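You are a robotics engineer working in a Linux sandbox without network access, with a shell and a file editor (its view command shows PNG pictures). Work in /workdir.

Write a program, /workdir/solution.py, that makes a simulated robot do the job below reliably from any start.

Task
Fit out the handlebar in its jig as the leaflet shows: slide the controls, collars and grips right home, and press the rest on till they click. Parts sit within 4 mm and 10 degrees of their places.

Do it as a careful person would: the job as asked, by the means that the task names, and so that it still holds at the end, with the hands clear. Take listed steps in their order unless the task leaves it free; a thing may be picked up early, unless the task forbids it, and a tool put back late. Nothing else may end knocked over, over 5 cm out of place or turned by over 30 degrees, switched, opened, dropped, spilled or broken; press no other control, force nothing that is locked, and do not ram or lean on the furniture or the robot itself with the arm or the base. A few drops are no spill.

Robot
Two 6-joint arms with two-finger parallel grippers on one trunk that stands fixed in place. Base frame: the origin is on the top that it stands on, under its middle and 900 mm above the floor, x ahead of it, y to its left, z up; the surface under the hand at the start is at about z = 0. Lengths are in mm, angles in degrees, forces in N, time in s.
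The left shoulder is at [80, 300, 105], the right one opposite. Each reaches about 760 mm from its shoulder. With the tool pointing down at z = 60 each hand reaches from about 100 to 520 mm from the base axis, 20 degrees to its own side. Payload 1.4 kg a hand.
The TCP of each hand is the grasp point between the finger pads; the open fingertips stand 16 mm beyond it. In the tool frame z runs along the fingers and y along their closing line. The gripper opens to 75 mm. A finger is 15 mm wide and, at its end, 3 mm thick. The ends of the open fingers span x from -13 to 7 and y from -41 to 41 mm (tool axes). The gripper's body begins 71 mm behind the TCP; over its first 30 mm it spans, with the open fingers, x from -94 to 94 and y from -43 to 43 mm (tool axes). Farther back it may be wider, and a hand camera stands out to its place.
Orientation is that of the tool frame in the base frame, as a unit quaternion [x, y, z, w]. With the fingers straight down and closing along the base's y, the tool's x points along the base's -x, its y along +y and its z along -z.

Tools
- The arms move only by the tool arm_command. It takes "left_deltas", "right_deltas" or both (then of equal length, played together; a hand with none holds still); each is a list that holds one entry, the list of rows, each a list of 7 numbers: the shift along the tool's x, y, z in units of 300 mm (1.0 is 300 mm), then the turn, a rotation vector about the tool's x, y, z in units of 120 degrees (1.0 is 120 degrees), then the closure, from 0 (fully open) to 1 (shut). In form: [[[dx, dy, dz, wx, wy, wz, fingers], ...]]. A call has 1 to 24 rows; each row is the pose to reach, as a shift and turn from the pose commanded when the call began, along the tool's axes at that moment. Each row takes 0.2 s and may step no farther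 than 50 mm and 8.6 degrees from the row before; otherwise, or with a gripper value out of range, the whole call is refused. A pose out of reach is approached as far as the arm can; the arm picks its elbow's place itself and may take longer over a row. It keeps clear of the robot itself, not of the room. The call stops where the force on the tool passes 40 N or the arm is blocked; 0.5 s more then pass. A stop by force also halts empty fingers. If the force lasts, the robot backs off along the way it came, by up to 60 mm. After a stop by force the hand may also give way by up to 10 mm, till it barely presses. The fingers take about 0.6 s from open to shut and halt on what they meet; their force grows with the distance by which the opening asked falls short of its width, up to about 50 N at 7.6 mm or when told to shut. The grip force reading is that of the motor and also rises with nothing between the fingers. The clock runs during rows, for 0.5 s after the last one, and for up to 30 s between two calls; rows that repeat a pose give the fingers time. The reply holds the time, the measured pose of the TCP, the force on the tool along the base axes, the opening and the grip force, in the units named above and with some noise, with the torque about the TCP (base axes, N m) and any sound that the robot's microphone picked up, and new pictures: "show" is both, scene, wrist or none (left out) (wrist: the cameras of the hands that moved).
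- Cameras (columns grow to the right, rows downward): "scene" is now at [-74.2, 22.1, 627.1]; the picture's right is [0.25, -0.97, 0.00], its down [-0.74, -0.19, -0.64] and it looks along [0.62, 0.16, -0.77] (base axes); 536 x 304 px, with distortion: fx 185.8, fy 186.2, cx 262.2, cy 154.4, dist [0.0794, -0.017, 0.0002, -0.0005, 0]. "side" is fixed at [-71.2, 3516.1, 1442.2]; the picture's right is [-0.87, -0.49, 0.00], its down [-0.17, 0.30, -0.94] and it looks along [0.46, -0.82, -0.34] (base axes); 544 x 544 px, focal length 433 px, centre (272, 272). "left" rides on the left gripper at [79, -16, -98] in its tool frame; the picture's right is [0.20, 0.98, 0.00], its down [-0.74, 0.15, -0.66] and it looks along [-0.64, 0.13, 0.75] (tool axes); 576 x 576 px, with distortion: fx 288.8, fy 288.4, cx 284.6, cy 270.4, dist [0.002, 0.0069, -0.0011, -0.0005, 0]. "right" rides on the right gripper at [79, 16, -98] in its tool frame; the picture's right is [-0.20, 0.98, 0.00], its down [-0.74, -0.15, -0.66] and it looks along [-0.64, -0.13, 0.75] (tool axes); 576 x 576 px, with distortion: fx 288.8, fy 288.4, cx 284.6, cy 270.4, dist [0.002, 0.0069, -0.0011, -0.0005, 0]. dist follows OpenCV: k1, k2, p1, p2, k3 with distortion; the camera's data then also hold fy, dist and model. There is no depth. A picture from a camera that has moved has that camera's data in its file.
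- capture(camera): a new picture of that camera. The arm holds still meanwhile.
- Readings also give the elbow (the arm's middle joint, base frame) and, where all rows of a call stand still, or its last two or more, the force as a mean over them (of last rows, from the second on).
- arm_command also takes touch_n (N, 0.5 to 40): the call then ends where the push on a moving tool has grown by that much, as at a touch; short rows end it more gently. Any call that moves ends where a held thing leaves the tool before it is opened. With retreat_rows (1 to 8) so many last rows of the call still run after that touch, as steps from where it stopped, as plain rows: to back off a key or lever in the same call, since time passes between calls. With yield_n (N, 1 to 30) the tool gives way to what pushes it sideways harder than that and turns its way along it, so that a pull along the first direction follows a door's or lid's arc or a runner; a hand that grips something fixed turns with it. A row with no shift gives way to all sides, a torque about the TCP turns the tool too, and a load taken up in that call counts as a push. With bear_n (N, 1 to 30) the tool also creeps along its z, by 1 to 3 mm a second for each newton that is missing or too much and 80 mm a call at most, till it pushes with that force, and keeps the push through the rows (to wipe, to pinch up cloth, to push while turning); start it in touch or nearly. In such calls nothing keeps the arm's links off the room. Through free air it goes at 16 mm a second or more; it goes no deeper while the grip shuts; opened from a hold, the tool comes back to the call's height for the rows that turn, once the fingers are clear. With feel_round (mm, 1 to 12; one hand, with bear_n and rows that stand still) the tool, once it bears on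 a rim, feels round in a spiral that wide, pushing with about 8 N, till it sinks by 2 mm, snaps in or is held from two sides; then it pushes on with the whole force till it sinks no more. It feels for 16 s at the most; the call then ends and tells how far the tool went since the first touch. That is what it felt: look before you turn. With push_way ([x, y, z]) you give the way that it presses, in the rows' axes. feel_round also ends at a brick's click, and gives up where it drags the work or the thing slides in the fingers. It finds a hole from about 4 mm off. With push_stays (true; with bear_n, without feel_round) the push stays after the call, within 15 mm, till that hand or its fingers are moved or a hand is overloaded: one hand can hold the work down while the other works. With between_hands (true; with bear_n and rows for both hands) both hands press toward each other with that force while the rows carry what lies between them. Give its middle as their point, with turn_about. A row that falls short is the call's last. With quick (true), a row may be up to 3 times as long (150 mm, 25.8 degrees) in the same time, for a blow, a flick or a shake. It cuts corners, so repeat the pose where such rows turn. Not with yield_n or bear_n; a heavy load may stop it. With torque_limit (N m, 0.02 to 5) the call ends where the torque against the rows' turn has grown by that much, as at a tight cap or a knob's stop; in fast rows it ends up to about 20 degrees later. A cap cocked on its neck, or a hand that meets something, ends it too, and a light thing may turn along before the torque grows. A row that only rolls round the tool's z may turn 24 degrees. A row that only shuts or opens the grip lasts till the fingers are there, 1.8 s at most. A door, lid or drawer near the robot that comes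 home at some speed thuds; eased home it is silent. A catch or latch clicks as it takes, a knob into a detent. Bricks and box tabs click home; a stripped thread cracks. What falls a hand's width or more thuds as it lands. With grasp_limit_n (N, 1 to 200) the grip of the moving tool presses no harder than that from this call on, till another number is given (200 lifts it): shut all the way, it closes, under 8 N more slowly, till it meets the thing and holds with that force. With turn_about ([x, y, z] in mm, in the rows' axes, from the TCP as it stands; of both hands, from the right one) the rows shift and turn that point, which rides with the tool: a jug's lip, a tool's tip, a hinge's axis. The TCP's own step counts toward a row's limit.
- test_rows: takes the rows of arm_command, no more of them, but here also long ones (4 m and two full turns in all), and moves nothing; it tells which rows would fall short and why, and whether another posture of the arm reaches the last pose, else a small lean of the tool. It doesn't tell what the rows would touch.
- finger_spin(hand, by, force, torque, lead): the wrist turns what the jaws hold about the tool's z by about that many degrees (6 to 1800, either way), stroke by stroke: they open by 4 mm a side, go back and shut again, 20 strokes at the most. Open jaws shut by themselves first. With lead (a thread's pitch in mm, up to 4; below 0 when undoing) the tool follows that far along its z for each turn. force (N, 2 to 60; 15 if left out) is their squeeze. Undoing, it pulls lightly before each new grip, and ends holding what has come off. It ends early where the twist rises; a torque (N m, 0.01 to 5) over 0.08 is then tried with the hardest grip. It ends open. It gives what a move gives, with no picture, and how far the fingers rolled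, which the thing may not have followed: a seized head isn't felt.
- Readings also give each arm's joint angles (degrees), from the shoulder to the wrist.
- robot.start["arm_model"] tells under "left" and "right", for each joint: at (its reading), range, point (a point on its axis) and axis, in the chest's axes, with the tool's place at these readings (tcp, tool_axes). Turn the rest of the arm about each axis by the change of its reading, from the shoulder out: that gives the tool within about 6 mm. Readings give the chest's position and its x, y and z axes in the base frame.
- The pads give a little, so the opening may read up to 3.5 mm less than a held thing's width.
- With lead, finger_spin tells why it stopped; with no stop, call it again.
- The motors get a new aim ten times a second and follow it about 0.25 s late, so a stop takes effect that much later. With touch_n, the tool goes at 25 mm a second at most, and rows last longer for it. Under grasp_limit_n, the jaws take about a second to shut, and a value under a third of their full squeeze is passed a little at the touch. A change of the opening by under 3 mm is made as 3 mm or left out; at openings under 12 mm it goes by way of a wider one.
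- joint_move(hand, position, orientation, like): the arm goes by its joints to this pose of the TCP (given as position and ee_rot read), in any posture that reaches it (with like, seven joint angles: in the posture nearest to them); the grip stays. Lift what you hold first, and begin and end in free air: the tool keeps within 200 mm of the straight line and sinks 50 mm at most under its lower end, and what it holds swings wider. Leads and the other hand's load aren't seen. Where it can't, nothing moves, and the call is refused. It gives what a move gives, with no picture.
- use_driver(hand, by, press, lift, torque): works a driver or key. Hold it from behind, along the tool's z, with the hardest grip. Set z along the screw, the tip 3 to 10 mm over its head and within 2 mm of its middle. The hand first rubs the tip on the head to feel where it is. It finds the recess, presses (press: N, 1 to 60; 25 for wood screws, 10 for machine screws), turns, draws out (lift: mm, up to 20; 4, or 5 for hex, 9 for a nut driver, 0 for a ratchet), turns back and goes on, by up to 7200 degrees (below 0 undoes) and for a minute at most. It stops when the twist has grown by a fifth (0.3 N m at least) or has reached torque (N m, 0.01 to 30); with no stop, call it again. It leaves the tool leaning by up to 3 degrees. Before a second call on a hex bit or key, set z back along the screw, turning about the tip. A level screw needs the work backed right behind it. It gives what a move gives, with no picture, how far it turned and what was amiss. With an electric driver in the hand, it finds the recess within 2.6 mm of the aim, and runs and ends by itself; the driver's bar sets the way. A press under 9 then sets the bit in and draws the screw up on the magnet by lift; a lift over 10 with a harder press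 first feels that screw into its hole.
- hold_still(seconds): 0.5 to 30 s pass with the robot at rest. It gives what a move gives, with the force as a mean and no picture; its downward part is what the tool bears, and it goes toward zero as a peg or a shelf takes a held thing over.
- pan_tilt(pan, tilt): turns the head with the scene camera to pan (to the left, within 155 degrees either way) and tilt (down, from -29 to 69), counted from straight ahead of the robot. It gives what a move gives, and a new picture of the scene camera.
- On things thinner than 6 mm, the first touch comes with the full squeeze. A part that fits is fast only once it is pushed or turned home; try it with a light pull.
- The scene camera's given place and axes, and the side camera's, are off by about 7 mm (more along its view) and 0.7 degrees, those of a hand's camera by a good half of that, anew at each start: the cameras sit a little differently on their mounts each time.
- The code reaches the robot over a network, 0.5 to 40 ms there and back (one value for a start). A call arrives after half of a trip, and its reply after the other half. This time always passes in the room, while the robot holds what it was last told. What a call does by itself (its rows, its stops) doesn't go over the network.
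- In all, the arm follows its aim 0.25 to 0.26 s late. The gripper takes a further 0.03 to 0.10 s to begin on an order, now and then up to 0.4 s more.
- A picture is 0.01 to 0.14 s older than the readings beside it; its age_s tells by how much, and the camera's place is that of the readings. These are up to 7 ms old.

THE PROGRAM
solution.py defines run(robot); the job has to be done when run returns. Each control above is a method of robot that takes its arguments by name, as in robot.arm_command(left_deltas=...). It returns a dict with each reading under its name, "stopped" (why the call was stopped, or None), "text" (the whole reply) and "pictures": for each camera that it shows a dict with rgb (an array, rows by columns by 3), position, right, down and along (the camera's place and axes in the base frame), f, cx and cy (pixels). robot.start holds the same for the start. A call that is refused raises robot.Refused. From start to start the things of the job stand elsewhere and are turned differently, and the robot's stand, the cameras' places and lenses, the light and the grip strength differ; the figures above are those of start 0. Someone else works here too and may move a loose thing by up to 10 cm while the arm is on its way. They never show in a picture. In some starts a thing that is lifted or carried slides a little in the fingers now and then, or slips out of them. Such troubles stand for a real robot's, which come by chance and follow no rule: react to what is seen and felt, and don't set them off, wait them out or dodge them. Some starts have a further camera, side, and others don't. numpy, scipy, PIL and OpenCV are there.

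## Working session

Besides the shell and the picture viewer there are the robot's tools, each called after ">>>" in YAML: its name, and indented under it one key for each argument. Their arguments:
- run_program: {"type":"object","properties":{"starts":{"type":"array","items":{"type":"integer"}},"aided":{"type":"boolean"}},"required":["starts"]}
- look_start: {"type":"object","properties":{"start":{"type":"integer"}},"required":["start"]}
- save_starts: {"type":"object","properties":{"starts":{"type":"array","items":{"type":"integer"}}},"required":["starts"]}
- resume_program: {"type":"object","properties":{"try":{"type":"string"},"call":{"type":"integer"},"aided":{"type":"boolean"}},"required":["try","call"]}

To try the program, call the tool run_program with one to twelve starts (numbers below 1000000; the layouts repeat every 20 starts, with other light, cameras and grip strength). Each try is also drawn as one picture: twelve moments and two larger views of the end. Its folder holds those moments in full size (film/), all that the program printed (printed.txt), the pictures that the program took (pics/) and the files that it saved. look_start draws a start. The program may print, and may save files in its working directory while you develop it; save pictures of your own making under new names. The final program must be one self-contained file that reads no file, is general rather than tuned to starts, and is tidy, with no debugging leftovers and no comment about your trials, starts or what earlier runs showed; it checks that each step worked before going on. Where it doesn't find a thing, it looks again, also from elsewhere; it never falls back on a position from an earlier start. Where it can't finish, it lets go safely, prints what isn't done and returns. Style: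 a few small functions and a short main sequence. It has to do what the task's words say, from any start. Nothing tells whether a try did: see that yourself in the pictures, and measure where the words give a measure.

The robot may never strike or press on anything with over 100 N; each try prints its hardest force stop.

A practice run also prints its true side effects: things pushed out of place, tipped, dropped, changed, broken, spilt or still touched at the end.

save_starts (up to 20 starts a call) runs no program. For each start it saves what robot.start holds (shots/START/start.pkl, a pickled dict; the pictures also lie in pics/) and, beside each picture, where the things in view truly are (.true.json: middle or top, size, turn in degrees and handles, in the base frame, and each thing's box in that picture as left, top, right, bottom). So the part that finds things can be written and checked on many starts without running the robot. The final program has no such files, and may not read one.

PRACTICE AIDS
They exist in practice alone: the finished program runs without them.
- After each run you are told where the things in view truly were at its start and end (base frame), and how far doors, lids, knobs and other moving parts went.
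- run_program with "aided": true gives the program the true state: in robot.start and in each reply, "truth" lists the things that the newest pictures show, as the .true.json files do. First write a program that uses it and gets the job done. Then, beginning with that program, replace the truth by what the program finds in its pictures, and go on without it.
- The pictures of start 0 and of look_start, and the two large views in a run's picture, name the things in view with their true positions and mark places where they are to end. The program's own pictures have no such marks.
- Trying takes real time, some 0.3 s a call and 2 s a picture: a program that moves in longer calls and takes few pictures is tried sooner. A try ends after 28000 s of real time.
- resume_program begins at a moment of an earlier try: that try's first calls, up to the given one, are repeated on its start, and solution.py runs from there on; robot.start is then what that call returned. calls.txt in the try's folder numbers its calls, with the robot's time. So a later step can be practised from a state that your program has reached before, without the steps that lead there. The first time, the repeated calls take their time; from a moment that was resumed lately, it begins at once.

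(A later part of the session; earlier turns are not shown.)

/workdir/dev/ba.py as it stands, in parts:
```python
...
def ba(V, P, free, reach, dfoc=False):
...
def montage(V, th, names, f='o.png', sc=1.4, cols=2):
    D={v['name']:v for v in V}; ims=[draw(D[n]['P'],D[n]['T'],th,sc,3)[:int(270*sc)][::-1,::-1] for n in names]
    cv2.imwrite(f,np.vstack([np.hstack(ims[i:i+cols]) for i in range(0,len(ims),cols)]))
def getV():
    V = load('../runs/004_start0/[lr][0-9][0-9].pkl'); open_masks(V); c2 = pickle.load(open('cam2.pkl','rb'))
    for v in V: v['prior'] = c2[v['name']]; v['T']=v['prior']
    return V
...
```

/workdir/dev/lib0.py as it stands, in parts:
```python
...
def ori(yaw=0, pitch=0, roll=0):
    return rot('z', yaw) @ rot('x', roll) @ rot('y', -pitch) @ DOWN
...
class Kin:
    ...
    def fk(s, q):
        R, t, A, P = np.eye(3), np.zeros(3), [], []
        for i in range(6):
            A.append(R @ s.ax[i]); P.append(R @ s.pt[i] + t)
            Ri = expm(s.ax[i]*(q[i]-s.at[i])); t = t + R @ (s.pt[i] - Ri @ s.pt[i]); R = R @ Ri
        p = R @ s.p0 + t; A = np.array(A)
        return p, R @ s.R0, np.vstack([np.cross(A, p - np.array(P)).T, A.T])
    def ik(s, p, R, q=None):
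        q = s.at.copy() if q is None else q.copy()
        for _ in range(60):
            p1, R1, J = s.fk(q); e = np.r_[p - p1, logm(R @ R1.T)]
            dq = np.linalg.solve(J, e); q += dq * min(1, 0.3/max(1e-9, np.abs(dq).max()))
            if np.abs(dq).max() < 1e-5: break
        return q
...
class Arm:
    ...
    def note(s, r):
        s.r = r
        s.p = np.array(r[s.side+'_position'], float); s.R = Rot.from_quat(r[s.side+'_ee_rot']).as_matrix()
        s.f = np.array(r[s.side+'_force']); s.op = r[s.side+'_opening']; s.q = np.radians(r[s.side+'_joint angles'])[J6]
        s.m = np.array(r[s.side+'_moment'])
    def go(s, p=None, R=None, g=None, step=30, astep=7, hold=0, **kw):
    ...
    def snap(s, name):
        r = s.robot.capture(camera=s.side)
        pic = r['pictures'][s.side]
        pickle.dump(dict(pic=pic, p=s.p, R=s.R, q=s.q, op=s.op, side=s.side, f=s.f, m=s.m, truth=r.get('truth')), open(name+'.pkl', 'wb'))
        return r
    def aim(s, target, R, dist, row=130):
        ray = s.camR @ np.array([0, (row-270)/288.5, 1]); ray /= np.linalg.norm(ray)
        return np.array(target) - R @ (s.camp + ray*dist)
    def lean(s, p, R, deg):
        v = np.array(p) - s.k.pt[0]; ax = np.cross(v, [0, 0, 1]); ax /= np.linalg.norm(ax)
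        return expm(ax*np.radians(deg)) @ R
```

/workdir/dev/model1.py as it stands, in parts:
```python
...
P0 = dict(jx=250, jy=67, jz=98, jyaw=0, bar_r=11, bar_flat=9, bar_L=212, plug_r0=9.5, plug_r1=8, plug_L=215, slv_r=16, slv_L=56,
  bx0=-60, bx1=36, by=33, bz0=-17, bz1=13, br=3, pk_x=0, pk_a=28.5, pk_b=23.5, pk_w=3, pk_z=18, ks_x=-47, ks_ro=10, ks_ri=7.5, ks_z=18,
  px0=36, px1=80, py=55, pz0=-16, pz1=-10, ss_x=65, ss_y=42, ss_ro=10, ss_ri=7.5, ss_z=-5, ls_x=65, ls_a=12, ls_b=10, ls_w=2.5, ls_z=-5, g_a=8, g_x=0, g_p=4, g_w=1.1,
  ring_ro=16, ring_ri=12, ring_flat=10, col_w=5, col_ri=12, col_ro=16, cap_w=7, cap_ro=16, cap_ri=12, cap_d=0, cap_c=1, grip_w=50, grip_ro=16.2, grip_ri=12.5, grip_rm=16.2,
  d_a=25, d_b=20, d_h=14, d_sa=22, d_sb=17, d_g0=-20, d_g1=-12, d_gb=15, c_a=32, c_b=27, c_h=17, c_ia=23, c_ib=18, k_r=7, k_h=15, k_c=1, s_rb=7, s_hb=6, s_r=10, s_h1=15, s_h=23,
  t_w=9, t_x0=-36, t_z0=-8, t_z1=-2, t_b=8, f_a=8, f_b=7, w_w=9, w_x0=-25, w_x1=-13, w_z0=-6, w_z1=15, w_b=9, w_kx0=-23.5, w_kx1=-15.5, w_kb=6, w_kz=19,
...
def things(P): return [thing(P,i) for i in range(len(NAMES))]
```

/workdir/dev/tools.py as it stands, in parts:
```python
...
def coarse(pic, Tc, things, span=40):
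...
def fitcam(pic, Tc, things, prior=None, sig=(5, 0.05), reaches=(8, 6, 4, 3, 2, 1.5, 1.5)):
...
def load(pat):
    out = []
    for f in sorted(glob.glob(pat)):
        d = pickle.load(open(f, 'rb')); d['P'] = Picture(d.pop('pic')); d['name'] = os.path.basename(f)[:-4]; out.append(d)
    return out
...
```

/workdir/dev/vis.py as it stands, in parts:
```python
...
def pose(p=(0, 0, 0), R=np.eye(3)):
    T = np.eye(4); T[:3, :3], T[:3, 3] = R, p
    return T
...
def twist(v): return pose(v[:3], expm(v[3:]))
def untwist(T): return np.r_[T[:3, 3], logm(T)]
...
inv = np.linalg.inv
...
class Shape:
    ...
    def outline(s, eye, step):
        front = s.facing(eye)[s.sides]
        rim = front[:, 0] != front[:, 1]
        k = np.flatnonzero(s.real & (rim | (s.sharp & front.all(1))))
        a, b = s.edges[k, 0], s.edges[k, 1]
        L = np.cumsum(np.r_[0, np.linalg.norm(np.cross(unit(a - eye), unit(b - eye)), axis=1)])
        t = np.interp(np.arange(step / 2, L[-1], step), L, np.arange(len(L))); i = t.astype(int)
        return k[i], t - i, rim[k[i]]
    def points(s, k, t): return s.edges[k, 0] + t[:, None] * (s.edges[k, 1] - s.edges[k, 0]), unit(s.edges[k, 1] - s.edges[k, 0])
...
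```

View /workdir/dev/o.png

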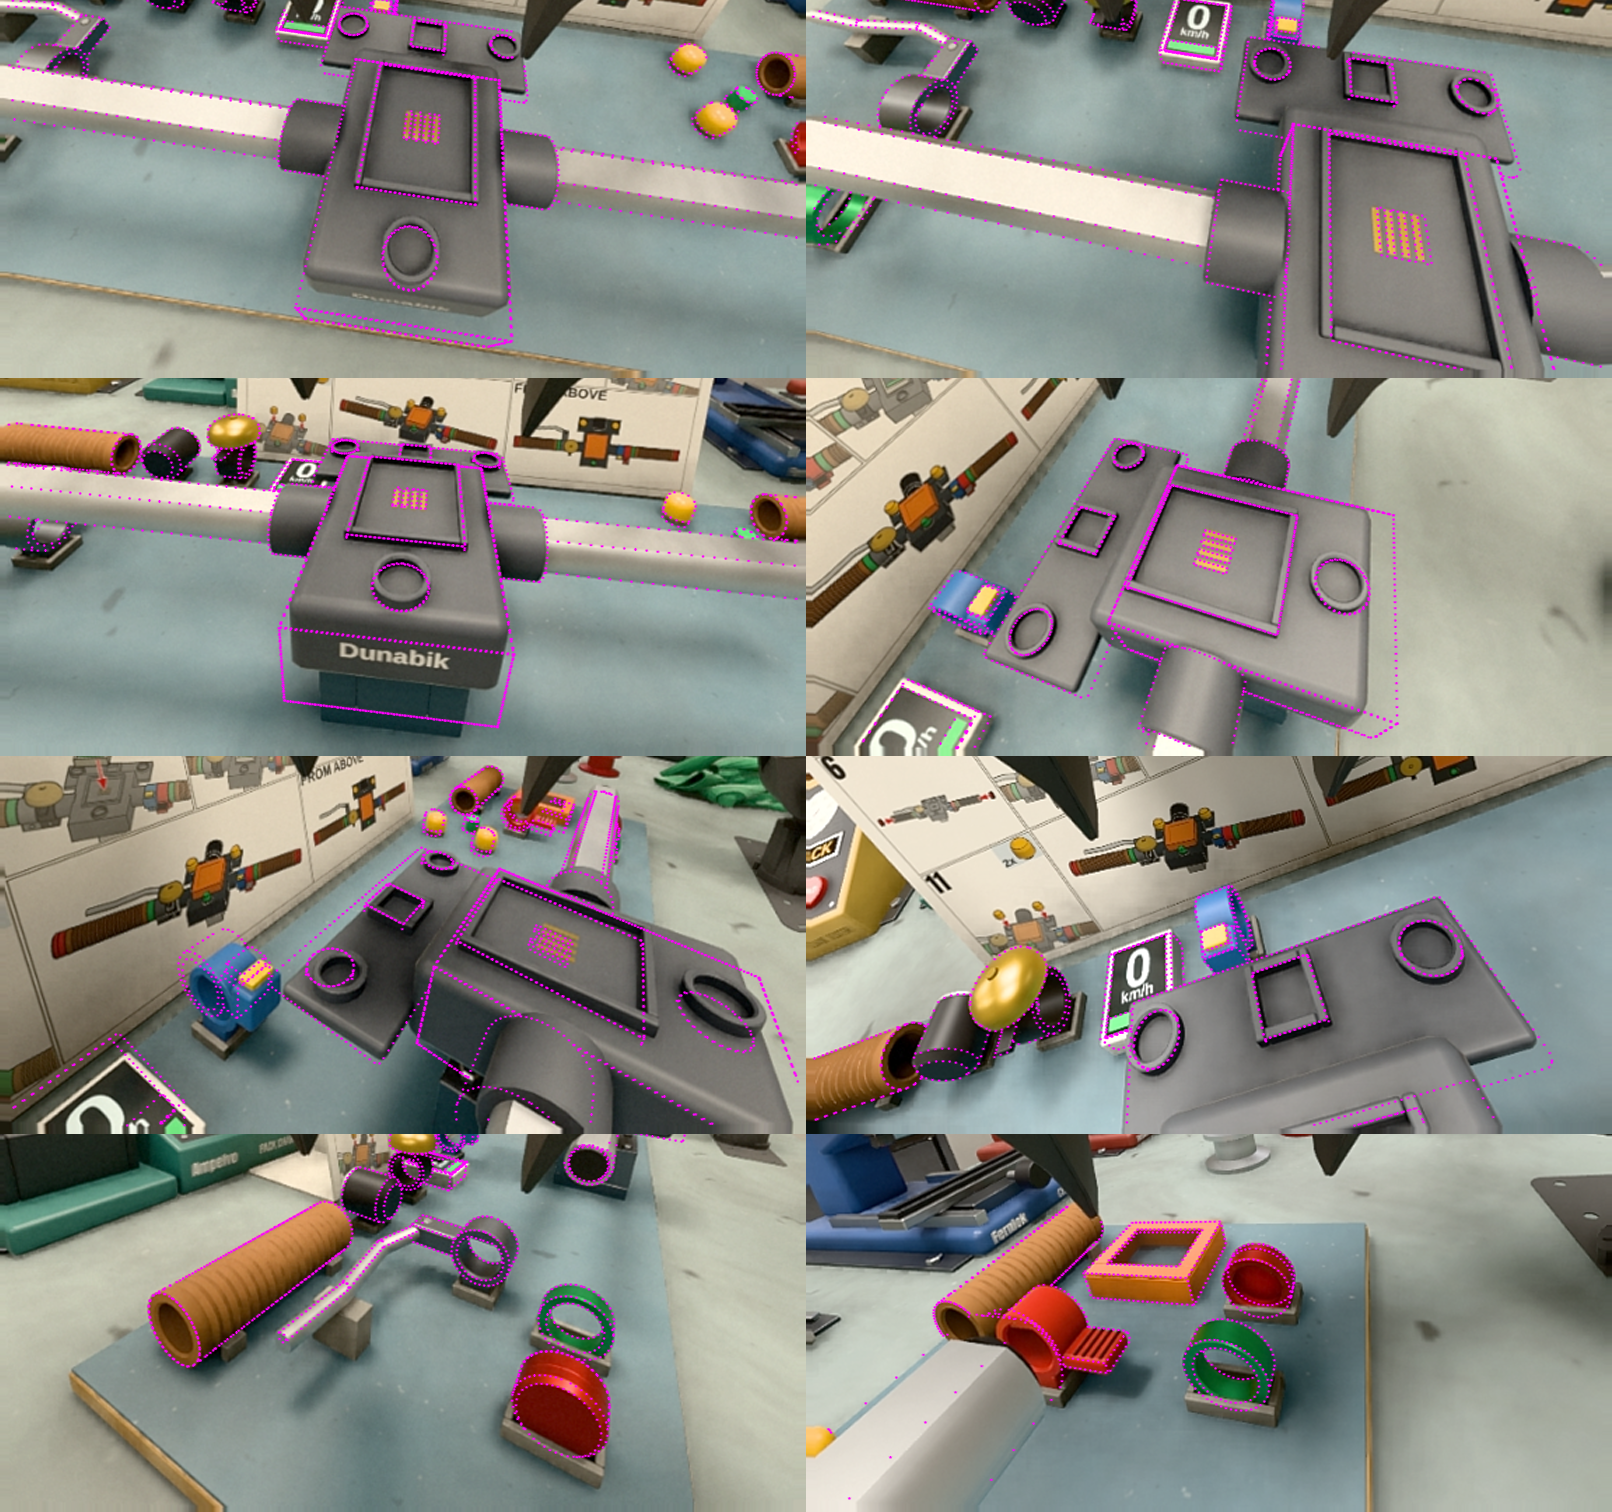

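```bash
cd /workdir/dev; python3 - <<'E'
s=open('vis.py').read()
s=s.replace("""        return k[i], t - i, rim[k[i]]""","""        t, near = t - i, np.linalg.norm(a - eye, axis=1)[i] / np.linalg.norm(b - eye, axis=1)[i]
        return k[i], t * near / (1 - t + t * near), rim[k[i]]""")
open('vis.py','w').write(s)
E
cat > t4.py <<'E'
from ba import *
V=getV(); P,TT=pickle.load(open('ba1.pkl','rb'))
fix=dict(br=3,pk_w=3,pk_a=28.6,pk_b=23.6,ks_ro=10.5,ks_ri=7.7,ss_ro=10.5,ss_ri=7.7,ls_a=11,ls_b=11,ls_w=3,cap_ri=12.3,grip_ri=12.5,d_a=25,d_h=14,d_sa=22,k_h=15,k_c=1,s_rb=7,h_r=4,b_lz0=13,b_lz1=17,l_x3=16.5,ring_ri=12.2,ring_flat=9.6,plug_r0=9.5,plug_r1=8,plug_L=212,d_g0=-20,d_gb=15)
P.update(fix); P.update(bx0=-53,bx1=40,by=32,bz0=-14,bz1=13,pk_z=18,ks_z=18,px0=42,pz1=-4.5,ss_z=0.5,ls_z=0.5,jz=95,jyaw=0); model1.P0.update(P)
th=things(P)
def refit(span):
    th=things(P)
    for v in V:
        c=[fitcam(v['P'],T,th,v['prior'],(8,0.05),r) for T,r in [(TT[v['name']],(3,2,2,1.5))]+([(coarse(v['P'],v['prior'],th,span)[0],(8,6,4,3,2,2,1.5))] if v.get('q',0)<0.65 else [])]
        v['T'],v['q'],n,_=max(c,key=lambda c:c[1]); TT[v['name']]=v['T']
for v in V: v['q']=1
refit(20)
free={k:(0.3 if k[0]=='o' else 2) for k in P if k not in fix}
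for reach in [5,5,4,4,3,3,3,2,2]: ba([v for v in V if v['q']>0.45],P,free,reach)
for v in V: TT[v['name']]=v['T']
refit(24)
free={k:(0.3 if k[0]=='o' else 1) for k in P}
for reach in [2,2,2,1.5,1.5,1.5,1.5,1.5]: r=ba([v for v in V if v['q']>0.55],P,free,reach)
print(r,[(v['name'],round(v['q'],2)) for v in V if v['q']<0.65])
pickle.dump((P,{v['name']:v['T'] for v in V}),open('ba2.pkl','wb'))
print({k:round(float(v),1) for k,v in P.items() if k[0]!='o'})
montage(V,things(P),['l01','l02','l16','l19','l35','r00'])
E
time python3 t4.py
```

```text
(np.float64(0.058066824352854936), np.float64(0.7769201887133527)) [('l30', np.float64(0.48)), ('r17', np.float64(0.61)), ('r19', np.float64(0.54)), ('r24', np.float64(0.65)), ('r34', np.float64(0.62))]
{'jx': 250.2, 'jy': 69.4, 'jz': 94.3, 'jyaw': 0.0, 'bar_r': 11.0, 'bar_flat': 8.5, 'bar_L': 208.8, 'plug_r0': 9.2, 'plug_r1': 8.1, 'plug_L': 210.8, 'slv_r': 14.9, 'slv_L': 56.0, 'bx0': -51.6, 'bx1': 41.9, 'by': 34.1, 'bz0': -19.1, 'bz1': 12.0, 'br': 2.0, 'pk_x': 6.1, 'pk_a': 28.2, 'pk_b': 23.2, 'pk_w': 2.2, 'pk_z': 16.4, 'ks_x': -40.1, 'ks_ro': 9.8, 'ks_ri': 7.7, 'ks_z': 16.6, 'px0': 42.1, 'px1': 82.1, 'py': 54.1, 'pz0': -9.6, 'pz1': -4.5, 'ss_x': 66.8, 'ss_y': 42.2, 'ss_ro': 9.9, 'ss_ri': 7.6, 'ss_z': -1.1, 'ls_x': 67.2, 'ls_a': 10.2, 'ls_b': 10.2, 'ls_w': 2.4, 'ls_z': 0.3, 'g_a': 6.3, 'g_x': 6.0, 'g_p': 4.0, 'g_w': 1.1, 'ring_ro': 15.7, 'ring_ri': 12.5, 'ring_flat': 10.3, 'col_w': 4.9, 'col_ri': 12.3, 'col_ro': 15.8, 'cap_w': 7.0, 'cap_ro': 15.8, 'cap_ri': 12.5, 'cap_d': 0.1, 'cap_c': 1.9, 'grip_w': 49.9, 'grip_ro': 16.3, 'grip_ri': 12.6, 'grip_rm': 16.2, 'd_a': 24.8, 'd_b': 19.9, 'd_h': 13.7, 'd_sa': 21.8, 'd_sb': 16.9, 'd_g0': -19.7, 'd_g1': -13.5, 'd_gb': 15.3, 'c_a': 31.9, 'c_b': 27.0, 'c_h': 16.2, 'c_ia': 23.0, 'c_ib': 18.1,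 'k_r': 6.9, 'k_h': 14.5, 'k_c': 1.4, 's_rb': 8.9, 's_hb': 5.6, 's_r': 9.7, 's_h1': 16.9, 's_h': 23.1, 't_w': 8.9, 't_x0': -35.8, 't_z0': -8.7, 't_z1': -3.9, 't_b': 7.9, 'f_a': 8.0, 'f_b': 7.0, 'w_w': 9.0, 'w_x0': -24.3, 'w_x1': -13.1, 'w_z0': -3.3, 'w_z1': 13.7, 'w_b': 8.4, 'w_kx0': -24.1, 'w_kx1': -13.9, 'w_kb': 6.1, 'w_kz': 18.6, 'b_w': 8.8, 'b_z0': 18.6, 'b_r': 18.6, 'b_z1': 24.3, 'b_z': 34.6, 'b_lx': -27.0, 'b_lb': 3.9, 'b_lz0': 12.1, 'b_lz1': 15.0, 'l_r': 15.8, 'l_x0': -16.7, 'l_r0': 11.9, 'l_x1': -12.7, 'l_x2': 14.2, 'l_x3': 14.7, 'l_r3': 13.7, 'h_w': 9.0, 'h_x1': 41.9, 'h_b': 7.0, 'h_z0': -6.0, 'h_z1': 4.6, 'h_r': 4.0, 'h_ax': 36.6, 'h_bx': 45.5, 'h_by': 31.6, 'h_cx': 40.4, 'h_cy': 68.8, 'h_dx': 42.6, 'h_dy': 104.3, 'h_z': 1.4, 'h_ay': 2.3}
real	0m57.888s
user	1m43.455s
sys	0m0.808s
```

View /workdir/dev/o.png

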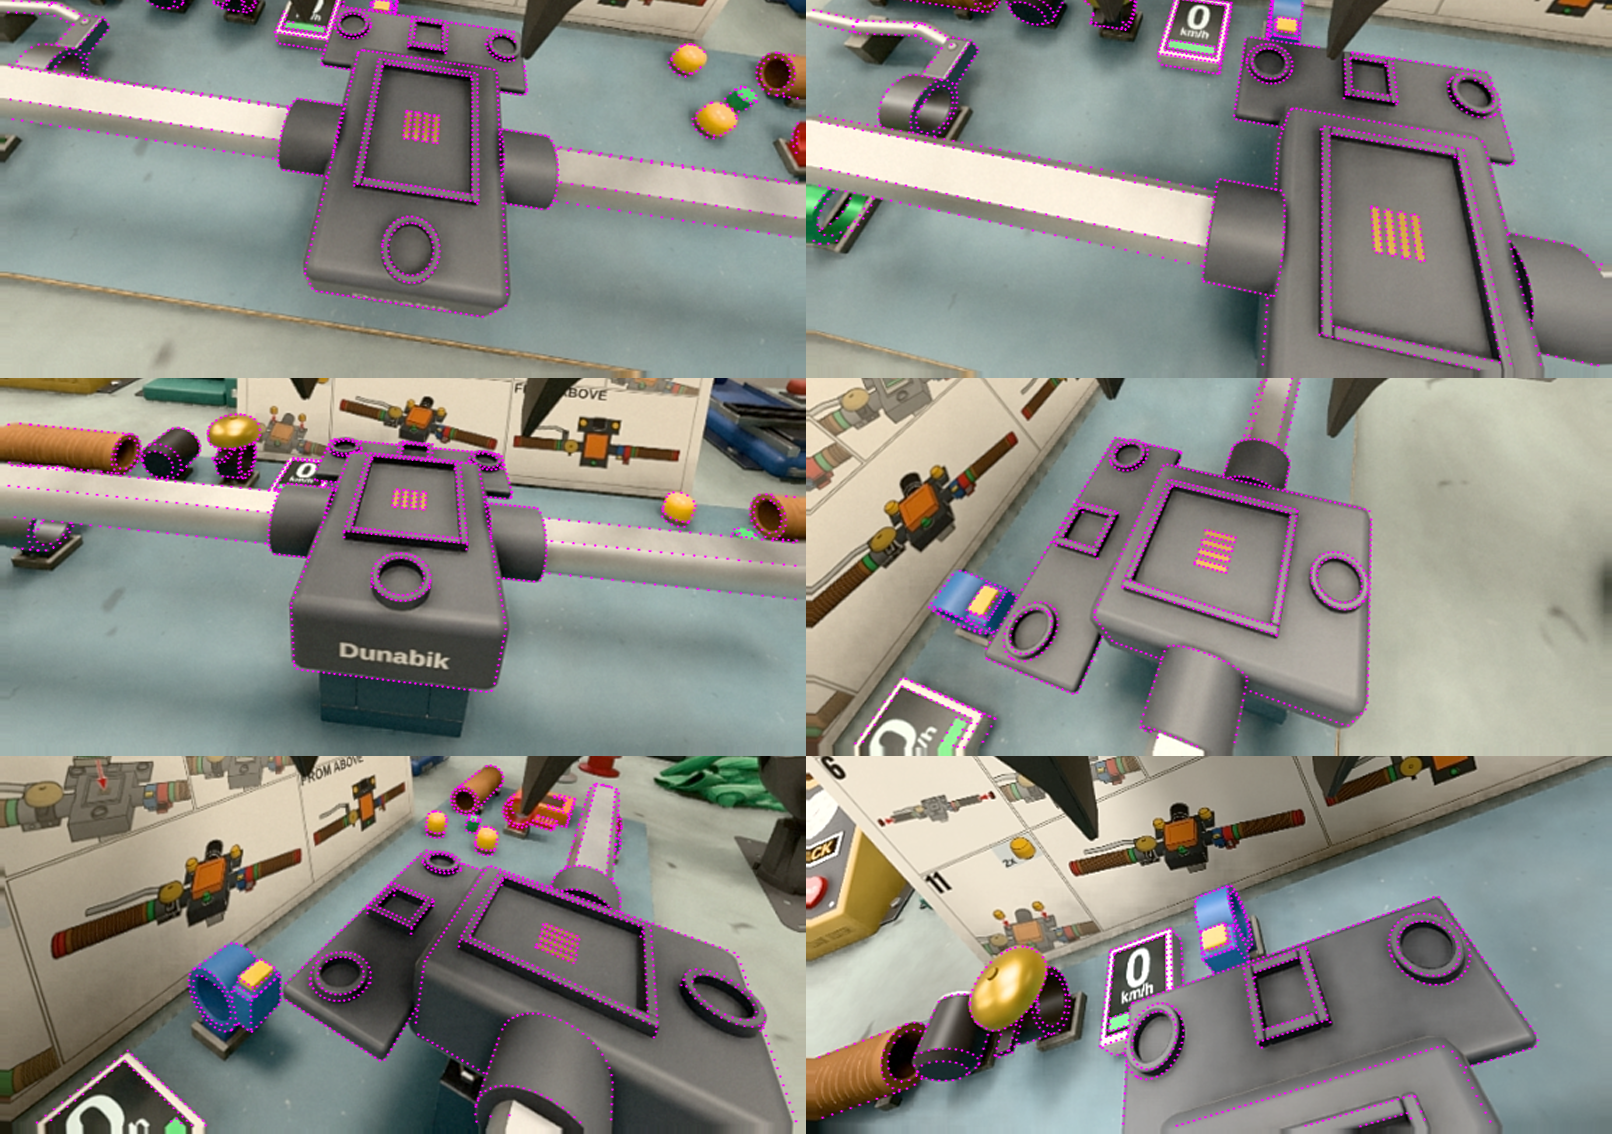

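```bash
cd /workdir/dev; cat > t5.py <<'E'
from ba import *
V=getV(); P,TT=pickle.load(open('ba2.pkl','rb'))
for v in V: v['T']=TT[v['name']]; v['q']=1 if v['name'] not in ('l30','r19') else 0
P.update(jy=70,br=3,l_x3=16,l_r3=12); model1.P0.update({k:v for k,v in P.items() if k[0]!='o'})
free={k:(0.3 if k[0]=='o' else 1) for k in P}
for reach in [2,2,2,1.5,1.5,1.5,1.5,1.5,1.5,1.5,1.5,1.5]: r=ba([v for v in V if v['q']>0.55],P,free,reach,True)
print(r,V[0]['P'].f)
pickle.dump((P,{v['name']:v['T'] for v in V}),open('ba3.pkl','wb'))
pickle.dump([dict(name=v['name'],T=v['T'],Tr=v['P'].T,q=v['q'],H=v.get('H'),side=v['side']) for v in V],open('cams3.pkl','wb'))
print({k:round(float(v),1) for k,v in P.items()})
E
python3 t5.py; cat > t6.py <<'E'
from tools import *; from scipy.optimize import least_squares
import lib0
st=pickle.load(open('../shots/0/start.pkl','rb')); C=pickle.load(open('cams3.pkl','rb'))
for side in ['left','right']:
    k=lib0.Kin(st,side); cs=[c for c in C if c['side']==side]
    log=pickle.load(open(f'../runs/004_start0/log_{side}.pkl','rb')); lq=np.array([l['q'] for l in log])
    for c in cs:
        d=pickle.load(open(f"../runs/004_start0/{c['name']}.pkl",'rb')); c['qq']=d['q']; c['M']=inv(pose(d['p'],d['R']))@c['Tr']; i=np.argmin(np.abs(lq-d['q']).sum(1)); c['mv']=np.degrees(lq[i]-lq[i-1]); c['lag']=np.degrees(log[i]['qc']-lq[i])
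    M=twist(np.mean([untwist(c['M']) for c in cs],0)); cs=[c for c in cs if c['q']>0.6]
    for c in cs:
        Tt=c['Tr']@inv(M); c['qq']=k.ik(Tt[:3,3],Tt[:3,:3],c['qq'])
    def dq(x):
        out=[]
        for c in cs:
            Tt=c['T']@inv(M@twist(np.r_[x[:3],np.radians(x[3:6])])); out.append(np.degrees(k.ik(Tt[:3,3],Tt[:3,:3],c['qq'])-c['qq']))
        return np.array(out)
    def regress(E,show=False):
        out=[]
        for j in range(6):
            g=[];
            for c in cs:
                p,R,J=k.fk(c['qq']); g.append([J[2,j]/300,np.cross(J[3:,j],R[:,2])[2],np.cross(J[3:,j],R[:,0])[2]])
            A=np.c_[np.ones(len(cs)),np.tanh(np.array([c['mv'][j] for c in cs])/2),g]; co=np.linalg.solve(A.T@A+1e-3*np.eye(5),A.T@E[:,j]); out.append(A@co-E[:,j])
            if show: print(side,j,'std',E[:,j].std().round(2),co,'res',out[-1].std().round(2))
        return np.array(out).T
    s=least_squares(lambda x:np.r_[(regress(dq(x))*[3,3,3,2,2,1]).ravel(),x[:3]/4,x[3:]/0.5],np.zeros(6),diff_step=1e-2,x_scale=1,loss='soft_l1',jac=lambda x:np.array([(f(x+0.05*e)-f(x))/0.05 for f in [lambda x:np.r_[(regress(dq(x))*[3,3,3,2,2,1]).ravel(),x[:3]/4,x[3:]/0.5]] for e in np.eye(6)]).T,max_nfev=8)
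    print('mount',s.x); E=dq(s.x); regress(E,True)
    for c,e in list(zip(cs,E))[:20]: print(c['name'],e,c['mv'].round(0))
E
python3 t6.py
```

```text
(np.float64(0.059772609593511966), np.float64(0.785560709110881)) [288.8 288.4]
{'jx': 250.2, 'jy': 69.9, 'jz': 94.1, 'jyaw': -0.0, 'bar_r': 11.0, 'bar_flat': 8.5, 'bar_L': 208.1, 'plug_r0': 9.3, 'plug_r1': 8.1, 'plug_L': 210.1, 'slv_r': 14.9, 'slv_L': 56.0, 'bx0': -51.5, 'bx1': 41.9, 'by': 34.1, 'bz0': -19.3, 'bz1': 11.9, 'br': 2.0, 'pk_x': 6.1, 'pk_a': 28.1, 'pk_b': 23.1, 'pk_w': 2.2, 'pk_z': 16.3, 'ks_x': -40.0, 'ks_ro': 9.7, 'ks_ri': 7.8, 'ks_z': 16.3, 'px0': 42.1, 'px1': 82.0, 'py': 54.0, 'pz0': -9.5, 'pz1': -4.5, 'ss_x': 66.6, 'ss_y': 42.0, 'ss_ro': 9.6, 'ss_ri': 7.6, 'ss_z': -0.8, 'ls_x': 67.1, 'ls_a': 10.2, 'ls_b': 10.2, 'ls_w': 2.4, 'ls_z': 0.3, 'g_a': 6.3, 'g_x': 6.0, 'g_p': 4.0, 'g_w': 1.1, 'ring_ro': 15.7, 'ring_ri': 12.5, 'ring_flat': 10.3, 'col_w': 4.9, 'col_ri': 12.3, 'col_ro': 15.7, 'cap_w': 7.0, 'cap_ro': 15.7, 'cap_ri': 12.5, 'cap_d': -0.1, 'cap_c': 1.9, 'grip_w': 49.8, 'grip_ro': 16.3, 'grip_ri': 12.6, 'grip_rm': 16.2, 'd_a': 24.8, 'd_b': 19.9, 'd_h': 13.2, 'd_sa': 21.7, 'd_sb': 16.8, 'd_g0': -19.7, 'd_g1': -13.5, 'd_gb': 15.3, 'c_a': 31.9, 'c_b': 26.9, 'c_h': 16.2, 'c_ia': 23.0, 'c_ib': 18.1, 'k_r': 6.9, 'k_h': 14.5, 'k_c': 1.4, 's_rb': 9.0, 's_hb': 5.5, 's_r': 9.7, 's_h1': 16.9, 's_h': 23.1, 't_w': 8.9, 't_x0': -35.7, 't_z0': -8.8, 't_z1': -3.8, 't_b': 7.9, 'f_a': 8.0, 'f_b': 7.0, 'w_w': 9.0, 'w_x0': -24.1, 'w_x1': -12.9, 'w_z0': -3.2, 'w_z1': 13.6, 'w_b': 8.4, 'w_kx0': -24.0, 'w_kx1': -13.9, 'w_kb': 6.1, 'w_kz': 18.6, 'b_w': 8.8, 'b_z0': 18.4, 'b_r': 18.6, 'b_z1': 23.9, 'b_z': 34.5, 'b_lx': -26.8, 'b_lb': 3.9, 'b_lz0': 11.8, 'b_lz1': 14.6, 'l_r': 15.8, 'l_x0': -16.8, 'l_r0': 11.8, 'l_x1': -12.8, 'l_x2':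 14.1, 'l_x3': 14.9, 'l_r3': 11.8, 'h_w': 9.0, 'h_x1': 41.9, 'h_b': 7.0, 'h_z0': -5.9, 'h_z1': 4.6, 'h_r': 4.1, 'h_ax': 36.3, 'h_bx': 45.2, 'h_by': 31.4, 'h_cx': 40.1, 'h_cy': 69.2, 'h_dx': 42.1, 'h_dy': 104.0, 'h_z': 1.6, 'h_ay': 2.6, 'o0x': 240.0, 'o0y': 308.2, 'o0z': 28.0, 'o1x': 240.0, 'o1y': -204.0, 'o1z': 27.9, 'o2x': 240.0, 'o2y': 356.2, 'o2z': 28.0, 'o3x': 240.0, 'o3y': -252.0, 'o3z': 27.8, 'o4x': 382.0, 'o4y': 357.9, 'o4z': 28.2, 'o5x': 382.0, 'o5y': -253.9, 'o5z': 28.1, 'o6x': 378.1, 'o6y': 158.0, 'o6z': 12.6, 'o7x': 308.0, 'o7y': -276.1, 'o7z': 12.4, 'o8x': 360.0, 'o8y': -174.1, 'o8z': 12.3, 'o9x': 336.0, 'o9y': -142.1, 'o9z': 12.1, 'o10x': 388.0, 'o10y': -142.1, 'o10z': 12.0, 'o11x': 320.1, 'o11y': -200.0, 'o11z': 38.0, 'o12x': 385.9, 'o12y': 102.0, 'o12z': 37.8, 'o13x': 290.2, 'o13y': 292.2, 'o13z': 38.1, 'o14x': 378.0, 'o14y': 212.1, 'o14z': 37.9, 'o15x': 378.9, 'o15y': 267.0, 'o15z': 34.9}
mount [ 2.45 -2.65 -7.92  0.61 -0.09 -0.17]
left 0 std 0.61 [ 0.01 -0.63  0.    0.    0.  ] res 0.25
left 1 std 0.4 [-0.31 -0.33 -1.01  0.11 -0.15] res 0.27
left 2 std 0.47 [-5.13 -0.29 -5.93  3.88  0.76] res 0.32
left 3 std 0.49 [ 0.51 -0.49  1.76 -1.24 -0.67] res 0.32
left 4 std 0.6 [-0.53 -0.56  0.09  0.45 -0.6 ] res 0.38
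left 5 std 1.19 [-3.91 -1.21  0.4  -0.04  0.3 ] res 0.45
l00 [-0.15  0.83 -0.67  0.69  0.04 -3.92] [0. 0. 0. 1. 0. 1.]
l01 [-0.41  1.34 -0.81  0.38  0.27 -4.58] [  7. -13.  16.  -1.  -0.   7.]
l02 [ 0.46  0.2  -0.17  0.04 -0.26 -2.91] [-12.   6.   1.   0.   1.  -9.]
l03 [ 0.74  0.64 -0.57  0.41 -0.45 -2.45] [-17.  -7.  11.  -2.   0. -17.]
l04 [ 0.73  0.39 -0.32  0.43 -0.96 -2.41] [-20.  -8.  15.  -7.   0. -20.]
l05 [-0.18  0.64 -0.46  0.7  -0.28 -3.96] [ 0.  0. -0. -1.  0.  1.]
l06 [ 0.46  0.7  -0.38  0.63 -0.66 -2.86] [-12.  -2.   6.  -4.   1. -10.]
l07 [ 0.61  0.48  0.13  0.45 -0.9  -2.6 ] [-13. -11.  12.  -9.   1. -14.]
l08 [ 0.26 -0.05  0.05 -1.01 -1.15 -3.65] [ -3.  11. -11.  21.   0.  -4.]
l09 [ 0.92  1.13 -0.21  0.67 -0.23 -2.96] [ -6. -36.  30. -20.  -6.  -4.]
l10 [-0.34 -0.25  0.31  0.71 -1.19 -4.1 ] [ 6. 17. -9. -8.  1.  4.]
l11 [-0.49  0.33  0.16  0.03 -1.1  -4.98] [22.  0. -1. -0. 10. 18.]
l12 [-0.87  0.31  0.38 -0.34 -0.82 -5.53] [19.  6. -9.  5.  9. 17.]
l13 [ 0.73 -0.09 -0.02  0.14 -0.72 -2.92] [-0. -1.  6. -2. -1. -1.]
l14 [-0.64 -0.34  0.85 -0.2  -1.19 -5.62] [36. 10. -9. -1. 16. 30.]
l15 [-0.62  0.02  0.72 -0.14 -0.4  -5.28] [ 23.  15. -12.   2.  10.  22.]
l16 [-0.71  0.1   1.07 -0.92 -0.01 -5.76] [ 18.  10. -15.  11.   6.  18.]
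l17 [ 0.56  0.29  0.39  0.84  0.45 -3.25] [-12.   8.  -6.  -4.  -1.  -9.]
l18 [-0.24  0.7  -0.12  0.07  0.   -2.97] [ -0.  10. -14.   5. -21. -75.]
l19 [-0.73  0.79 -0.04 -0.41 -0.04 -4.83] [ 8.  0. -1.  9. -1.  5.]
mount [ 0.08 15.53 -4.18 -2.21  0.2   0.17]
right 0 std 0.87 [ 2.05 -0.04  0.    0.    0.  ] res 0.87
right 1 std 1.12 [-4.37 -0.22 -1.58 -3.54  0.06] res 0.65
right 2 std 1.41 [21.03 -0.43 17.03 -7.3  -1.91] res 0.86
right 3 std 1.67 [ -8.08  -0.86 -10.02   5.05   3.45] res 0.93
right 4 std 1.88 [ 0.63 -0.18 -0.26 -1.21  2.46] res 0.62
right 5 std 0.97 [ 1.32 -0.47 -0.04  0.01 -0.59] res 0.87
r00 [ 2.28 -1.33  5.97 -6.63 -0.63  1.2 ] [ 0.  0.  0. -0.  0.  1.]
r01 [ 2.33 -2.1   7.7  -9.24 -0.86  1.52] [-0.  0. -5. 12.  0.  0.]
r02 [ 2.78 -1.05  5.67 -6.94 -0.56  1.57] [  7. -12.  16.  -1.  -0.   7.]
r03 [ 2.86 -2.32  7.14 -7.38 -1.12  2.55] [-9.  1.  1.  2.  1. -7.]
r04 [ 2.72 -2.9   7.25 -7.08 -1.39  2.61] [-12.  -5.  12.   3.   1. -12.]
r05 [ 1.93 -2.85  6.43 -5.37 -0.91  1.99] [-16. -15.  23.  -5.   0. -16.]
r06 [ 1.13 -3.65  9.24 -7.59 -0.87  0.63] [  6.  25. -34.   6.  -0.   4.]
r07 [ 1.37 -2.86  7.11 -5.91 -0.7   1.19] [-10.  -9.  19.  -6.   0.  -8.]
r08 [ 0.85 -1.61  4.88 -3.68 -0.11  0.16] [ -4. -15.  14. -23.  -0.  -4.]
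r09 [ 0.46 -1.29  4.11 -3.96 -0.83 -0.24] [ 3. -7.  8. -7.  4.  0.]
r10 [ 1.07 -1.06  3.37 -4.27 -0.31  0.29] [  6. -16.  12.   1.   3.   5.]
r11 [ 0.94 -1.61  4.71 -4.55 -0.99 -0.  ] [ 15.  15. -10.   0.   7.  13.]
r12 [ 2.78 -2.34  3.42 -2.53 -0.    2.19] [-0. -0.  7. -2.  0.  0.]
r13 [ 2.09 -1.48  4.57 -4.38 -0.86  1.48] [ 18.  22. -18.  -0.   7.  16.]
r14 [ 1.82 -0.75  4.44 -5.48 -1.33  1.38] [ 13.  21. -22.   4.   4.  14.]
r15 [ 1.89 -0.51  5.15 -6.73 -1.51  1.34] [ 11.  13. -22.  14.   3.  12.]
r16 [ 2.33 -1.44  6.27 -6.03 -1.16  2.68] [-10.   7.  -9.  -1.  -0.  -9.]
r18 [ 2.2  -0.62  5.44 -5.92  2.45  3.14] [ -4.  -3.   9. -12. -24. -79.]
r20 [ 2.64 -0.55  5.88 -6.6   1.79  1.57] [ 8. -1. -2. 11. -1.  8.]
r21 [ 3.12 -1.52  6.46 -6.56  1.54  2.81] [-9.  1.  4.  2. -0. -6.]
```

```bash
cd /workdir/dev
cat > t7.py <<'E'
from tools import *; from scipy.optimize import least_squares
import lib0
st=pickle.load(open('../shots/0/start.pkl','rb')); C=pickle.load(open('cams3.pkl','rb'))
for side in ['left','right']:
    k=lib0.Kin(st,side); cs=[c for c in C if c['side']==side]
    log=pickle.load(open(f'../runs/004_start0/log_{side}.pkl','rb')); lq=np.array([l['q'] for l in log])
    for c in cs:
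        d=pickle.load(open(f"../runs/004_start0/{c['name']}.pkl",'rb')); c['qq']=d['q']; c['M']=inv(pose(d['p'],d['R']))@c['Tr']; c['i']=np.argmin(np.abs(lq-d['q']).sum(1))
    M=twist(np.mean([untwist(c['M']) for c in cs],0)); cs=[c for c in cs if c['q']>0.66]
    for c in cs:
        Tt=c['Tr']@inv(M); c['qq']=k.ik(Tt[:3,3],Tt[:3,:3],c['qq']); p,R,J=k.fk(c['qq'])
        S=np.zeros((6,6)); Rc=c['Tr'][:3,:3]; r=c['Tr'][:3,3]-p
        c['Jc']=np.vstack([Rc.T@(J[:3]+np.cross(J[3:].T,r).T),Rc.T@J[3:]])*np.pi/180
        c['B']=np.block([[Rc.T,Rc.T@np.cross(np.eye(3),c['Tr'][:3,3]-k.pt[0]).T*np.pi/180],[np.zeros((3,3)),Rc.T*np.pi/180]])
        c['g']=J[2]/300-0.3*np.cross(J[3:].T,R[:,2])[:,2]; c['e']=untwist(inv(c['Tr'])@c['T']); c['J']=J; c['R']=R; c['p']=p
    b=np.radians([0.6,0.4,0.4,0.5,0.6,1.2]); pl=[np.zeros(6)]
    for a0,a1 in zip(np.vstack([k.at,lq]),lq): pl.append(np.clip(pl[-1]-(a1-a0),-b,b))
    D=np.diag([1,1,1,np.pi/180,np.pi/180,np.pi/180])
    F={'off':lambda c:c['Jc']*3,'mount':lambda c:D*[4,4,4,.5,.5,.5],'play':lambda c:c['Jc']*(pl[c['i']+1]/b)*0.7,'base':lambda c:c['B']*[5,5,5,1,1,1],'grav':lambda c:c['Jc']*c['g']*2,'gain':lambda c:c['Jc']*(c['qq']-k.at)*2,'mrot':lambda c:D[:,3:]*3,
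       'harm':lambda c:np.c_[c['Jc']*np.sin(2*c['qq']),c['Jc']*np.cos(2*c['qq'])]*0.5}
    for use in [['off','mount','play'],['off','mount','play','base'],['off','mount','play','grav'],['off','mount','play','gain'],['off','mount','play','mrot'],['off','mount','play','base','grav'],['off','mount','play','base','grav','gain','harm']]:
        W=np.array([1,1,1,57.3*3,57.3*3,57.3*3])
        A=np.vstack([np.hstack([F[u](c) for u in use])*W[:,None] for c in cs]); y=np.concatenate([c['e']*W for c in cs])
        x=np.linalg.solve(A.T@A+np.eye(A.shape[1]),A.T@y); r=(A@x-y).reshape(-1,6)
        print(side,use,r.std(0)/[1,1,1,3,3,3]); 
        if len(use) in(4,5) and 'base' in use: print(x.reshape(-1,6))
E
python3 t7.py
```

```text
left ['off', 'mount', 'play'] [1.68 1.07 1.83 0.43 0.38 0.39]
left ['off', 'mount', 'play', 'base'] [1.34 1.02 1.39 0.37 0.36 0.3 ]
[[-0.03  0.12  0.32  0.07 -0.34 -1.26]
 [ 0.8  -0.43 -1.82  0.2  -0.47 -0.37]
 [ 0.61  0.35  0.33  0.47  0.27  1.16]
 [ 0.93 -0.03  0.07  0.31 -0.69  0.01]]
left ['off', 'mount', 'play', 'grav'] [1.59 1.07 1.75 0.41 0.39 0.38]
left ['off', 'mount', 'play', 'gain'] [1.47 1.08 1.57 0.43 0.38 0.42]
left ['off', 'mount', 'play', 'mrot'] [1.68 1.07 1.83 0.43 0.38 0.39]
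left ['off', 'mount', 'play', 'base', 'grav'] [1.25 0.93 1.32 0.33 0.37 0.29]
[[-0.02 -0.1   0.56 -0.02 -0.32 -1.26]
 [ 0.82 -0.65 -1.74  0.41 -0.43 -0.34]
 [ 0.6   0.38  0.3   0.43  0.24  1.14]
 [ 1.1  -0.09  0.5   0.21 -0.87  0.01]
 [ 0.   -0.38  0.19 -1.18 -0.53 -0.24]]
left ['off', 'mount', 'play', 'base', 'grav', 'gain', 'harm'] [1.19 0.92 1.22 0.33 0.37 0.29]
right ['off', 'mount', 'play'] [4.07 4.76 4.1  0.45 0.49 0.76]
right ['off', 'mount', 'play', 'base'] [1.81 1.08 1.24 0.36 0.39 0.38]
[[ 0.01  0.16  0.29 -1.72 -0.12 -0.13]
 [-0.06  1.1   0.33  0.49  0.17  0.17]
 [ 0.41  0.37  0.46  0.38  0.14  0.86]
 [-3.67 -0.36  1.04 -0.61 -0.42  0.  ]]
right ['off', 'mount', 'play', 'grav'] [3.59 2.95 3.14 0.65 0.56 0.76]
right ['off', 'mount', 'play', 'gain'] [3.32 2.39 2.96 0.6  0.79 0.71]
right ['off', 'mount', 'play', 'mrot'] [4.07 4.76 4.1  0.45 0.49 0.76]
right ['off', 'mount', 'play', 'base', 'grav'] [1.81 1.01 1.2  0.33 0.4  0.37]
[[ 0.03 -0.03  0.3  -1.7  -0.09 -0.12]
 [-0.08  1.01  0.35  0.65  0.08  0.1 ]
 [ 0.4   0.39  0.45  0.39  0.22  0.86]
 [-3.54 -0.25  1.   -0.41 -0.48  0.01]
 [ 0.   -0.26 -0.01 -0.29 -0.85 -0.24]]
right ['off', 'mount', 'play', 'base', 'grav', 'gain', 'harm'] [1.73 1.   1.16 0.28 0.41 0.34]
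```

```bash
cd /workdir; cat > dev/ex3.py <<'E'
def goq(A, q, **kw):
    p, R, _ = A.k.fk(q); return A.go(p, R, **kw)
def run(robot):
    out = open('log.txt', 'w')
    for side in ['left', 'right']:
        A = Arm(robot, side); sg = 1 if side == 'left' else -1
        A.go([230, 330*sg, 150], ori(-20*sg, 0))
        A.go([220, 330*sg+(150 if sg > 0 else 0)*0.5, 120], ori(70 if sg > 0 else -60, 20))
        for i, g in enumerate([0, 0.25, 0.5, 0.75, 0.9, 1.0, 0]):
            A.go(g=g, hold=4); A.snap(f'g{side[0]}{i}')
        R = A.lean([280, 70, 100], ori(-30*sg, 0), 15); p = A.aim([270, 70+20*sg, 105], R, 170)
        A.go([250, 200*sg, 170], A.lean([250, 200*sg, 170], ori(0, 0), 15))
        r = robot.joint_move(hand=side, position=[float(v) for v in p], orientation=[float(v) for v in Rot.from_matrix(R).as_quat()])
        print(r['text'], file=out); A.note(r); A.cp, A.cR = p, R
        q0 = A.k.ik(p, R, A.q); st = np.radians([0.35, -0.45, 0.5, -0.6, 0.7, 1.1]); n = 0; A.log = []
        for k in [8, 7, 6, 5, 4, 3, 2, 1, 0, -1, -2, -1, 0, 1, 2, 3, 4, 5, 6, 7, 8, 0, 8, 0]:
            goq(A, q0 + (k-3)*st); A.snap(f's{side[0]}{n:02d}'); n += 1
        r = robot.hold_still(seconds=10); A.note(r); A.snap(f's{side[0]}{n:02d}')
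        pickle.dump(A.log, open(f'log_{side}.pkl', 'wb')); A.log = []
        A.go([250, 200*sg, 170], A.lean([250, 200*sg, 170], ori(0, 0), 15))
        # stiffness: press shut fingers on the bench
        x, y = (230, 430) if sg > 0 else (230, -350)
        A.go([x, y, 130], ori(0, 0), g=1); A.go([x, y, 50])
        r = A.go([x, y, -5], step=5, touch_n=6); print(r['text'], file=out)
        z = A.p.copy()
        for d in [0, 0, 3, 6, 9, 12, 15, 9, 3, -3, -10, -30]:
            r = A.go(z - [0, 0, d], hold=2); print(d, A.p, A.f, np.degrees(A.q - A.log[-1]['qc']), A.k.fk(A.q)[2].T @ np.r_[A.f/1000, A.m], r['stopped'], file=out)
        A.go([x, y, 130]); A.go([280, 330*sg, 150], g=0)
E
cat dev/lib0.py dev/ex3.py > solution.py
```

```text
(no output)
```

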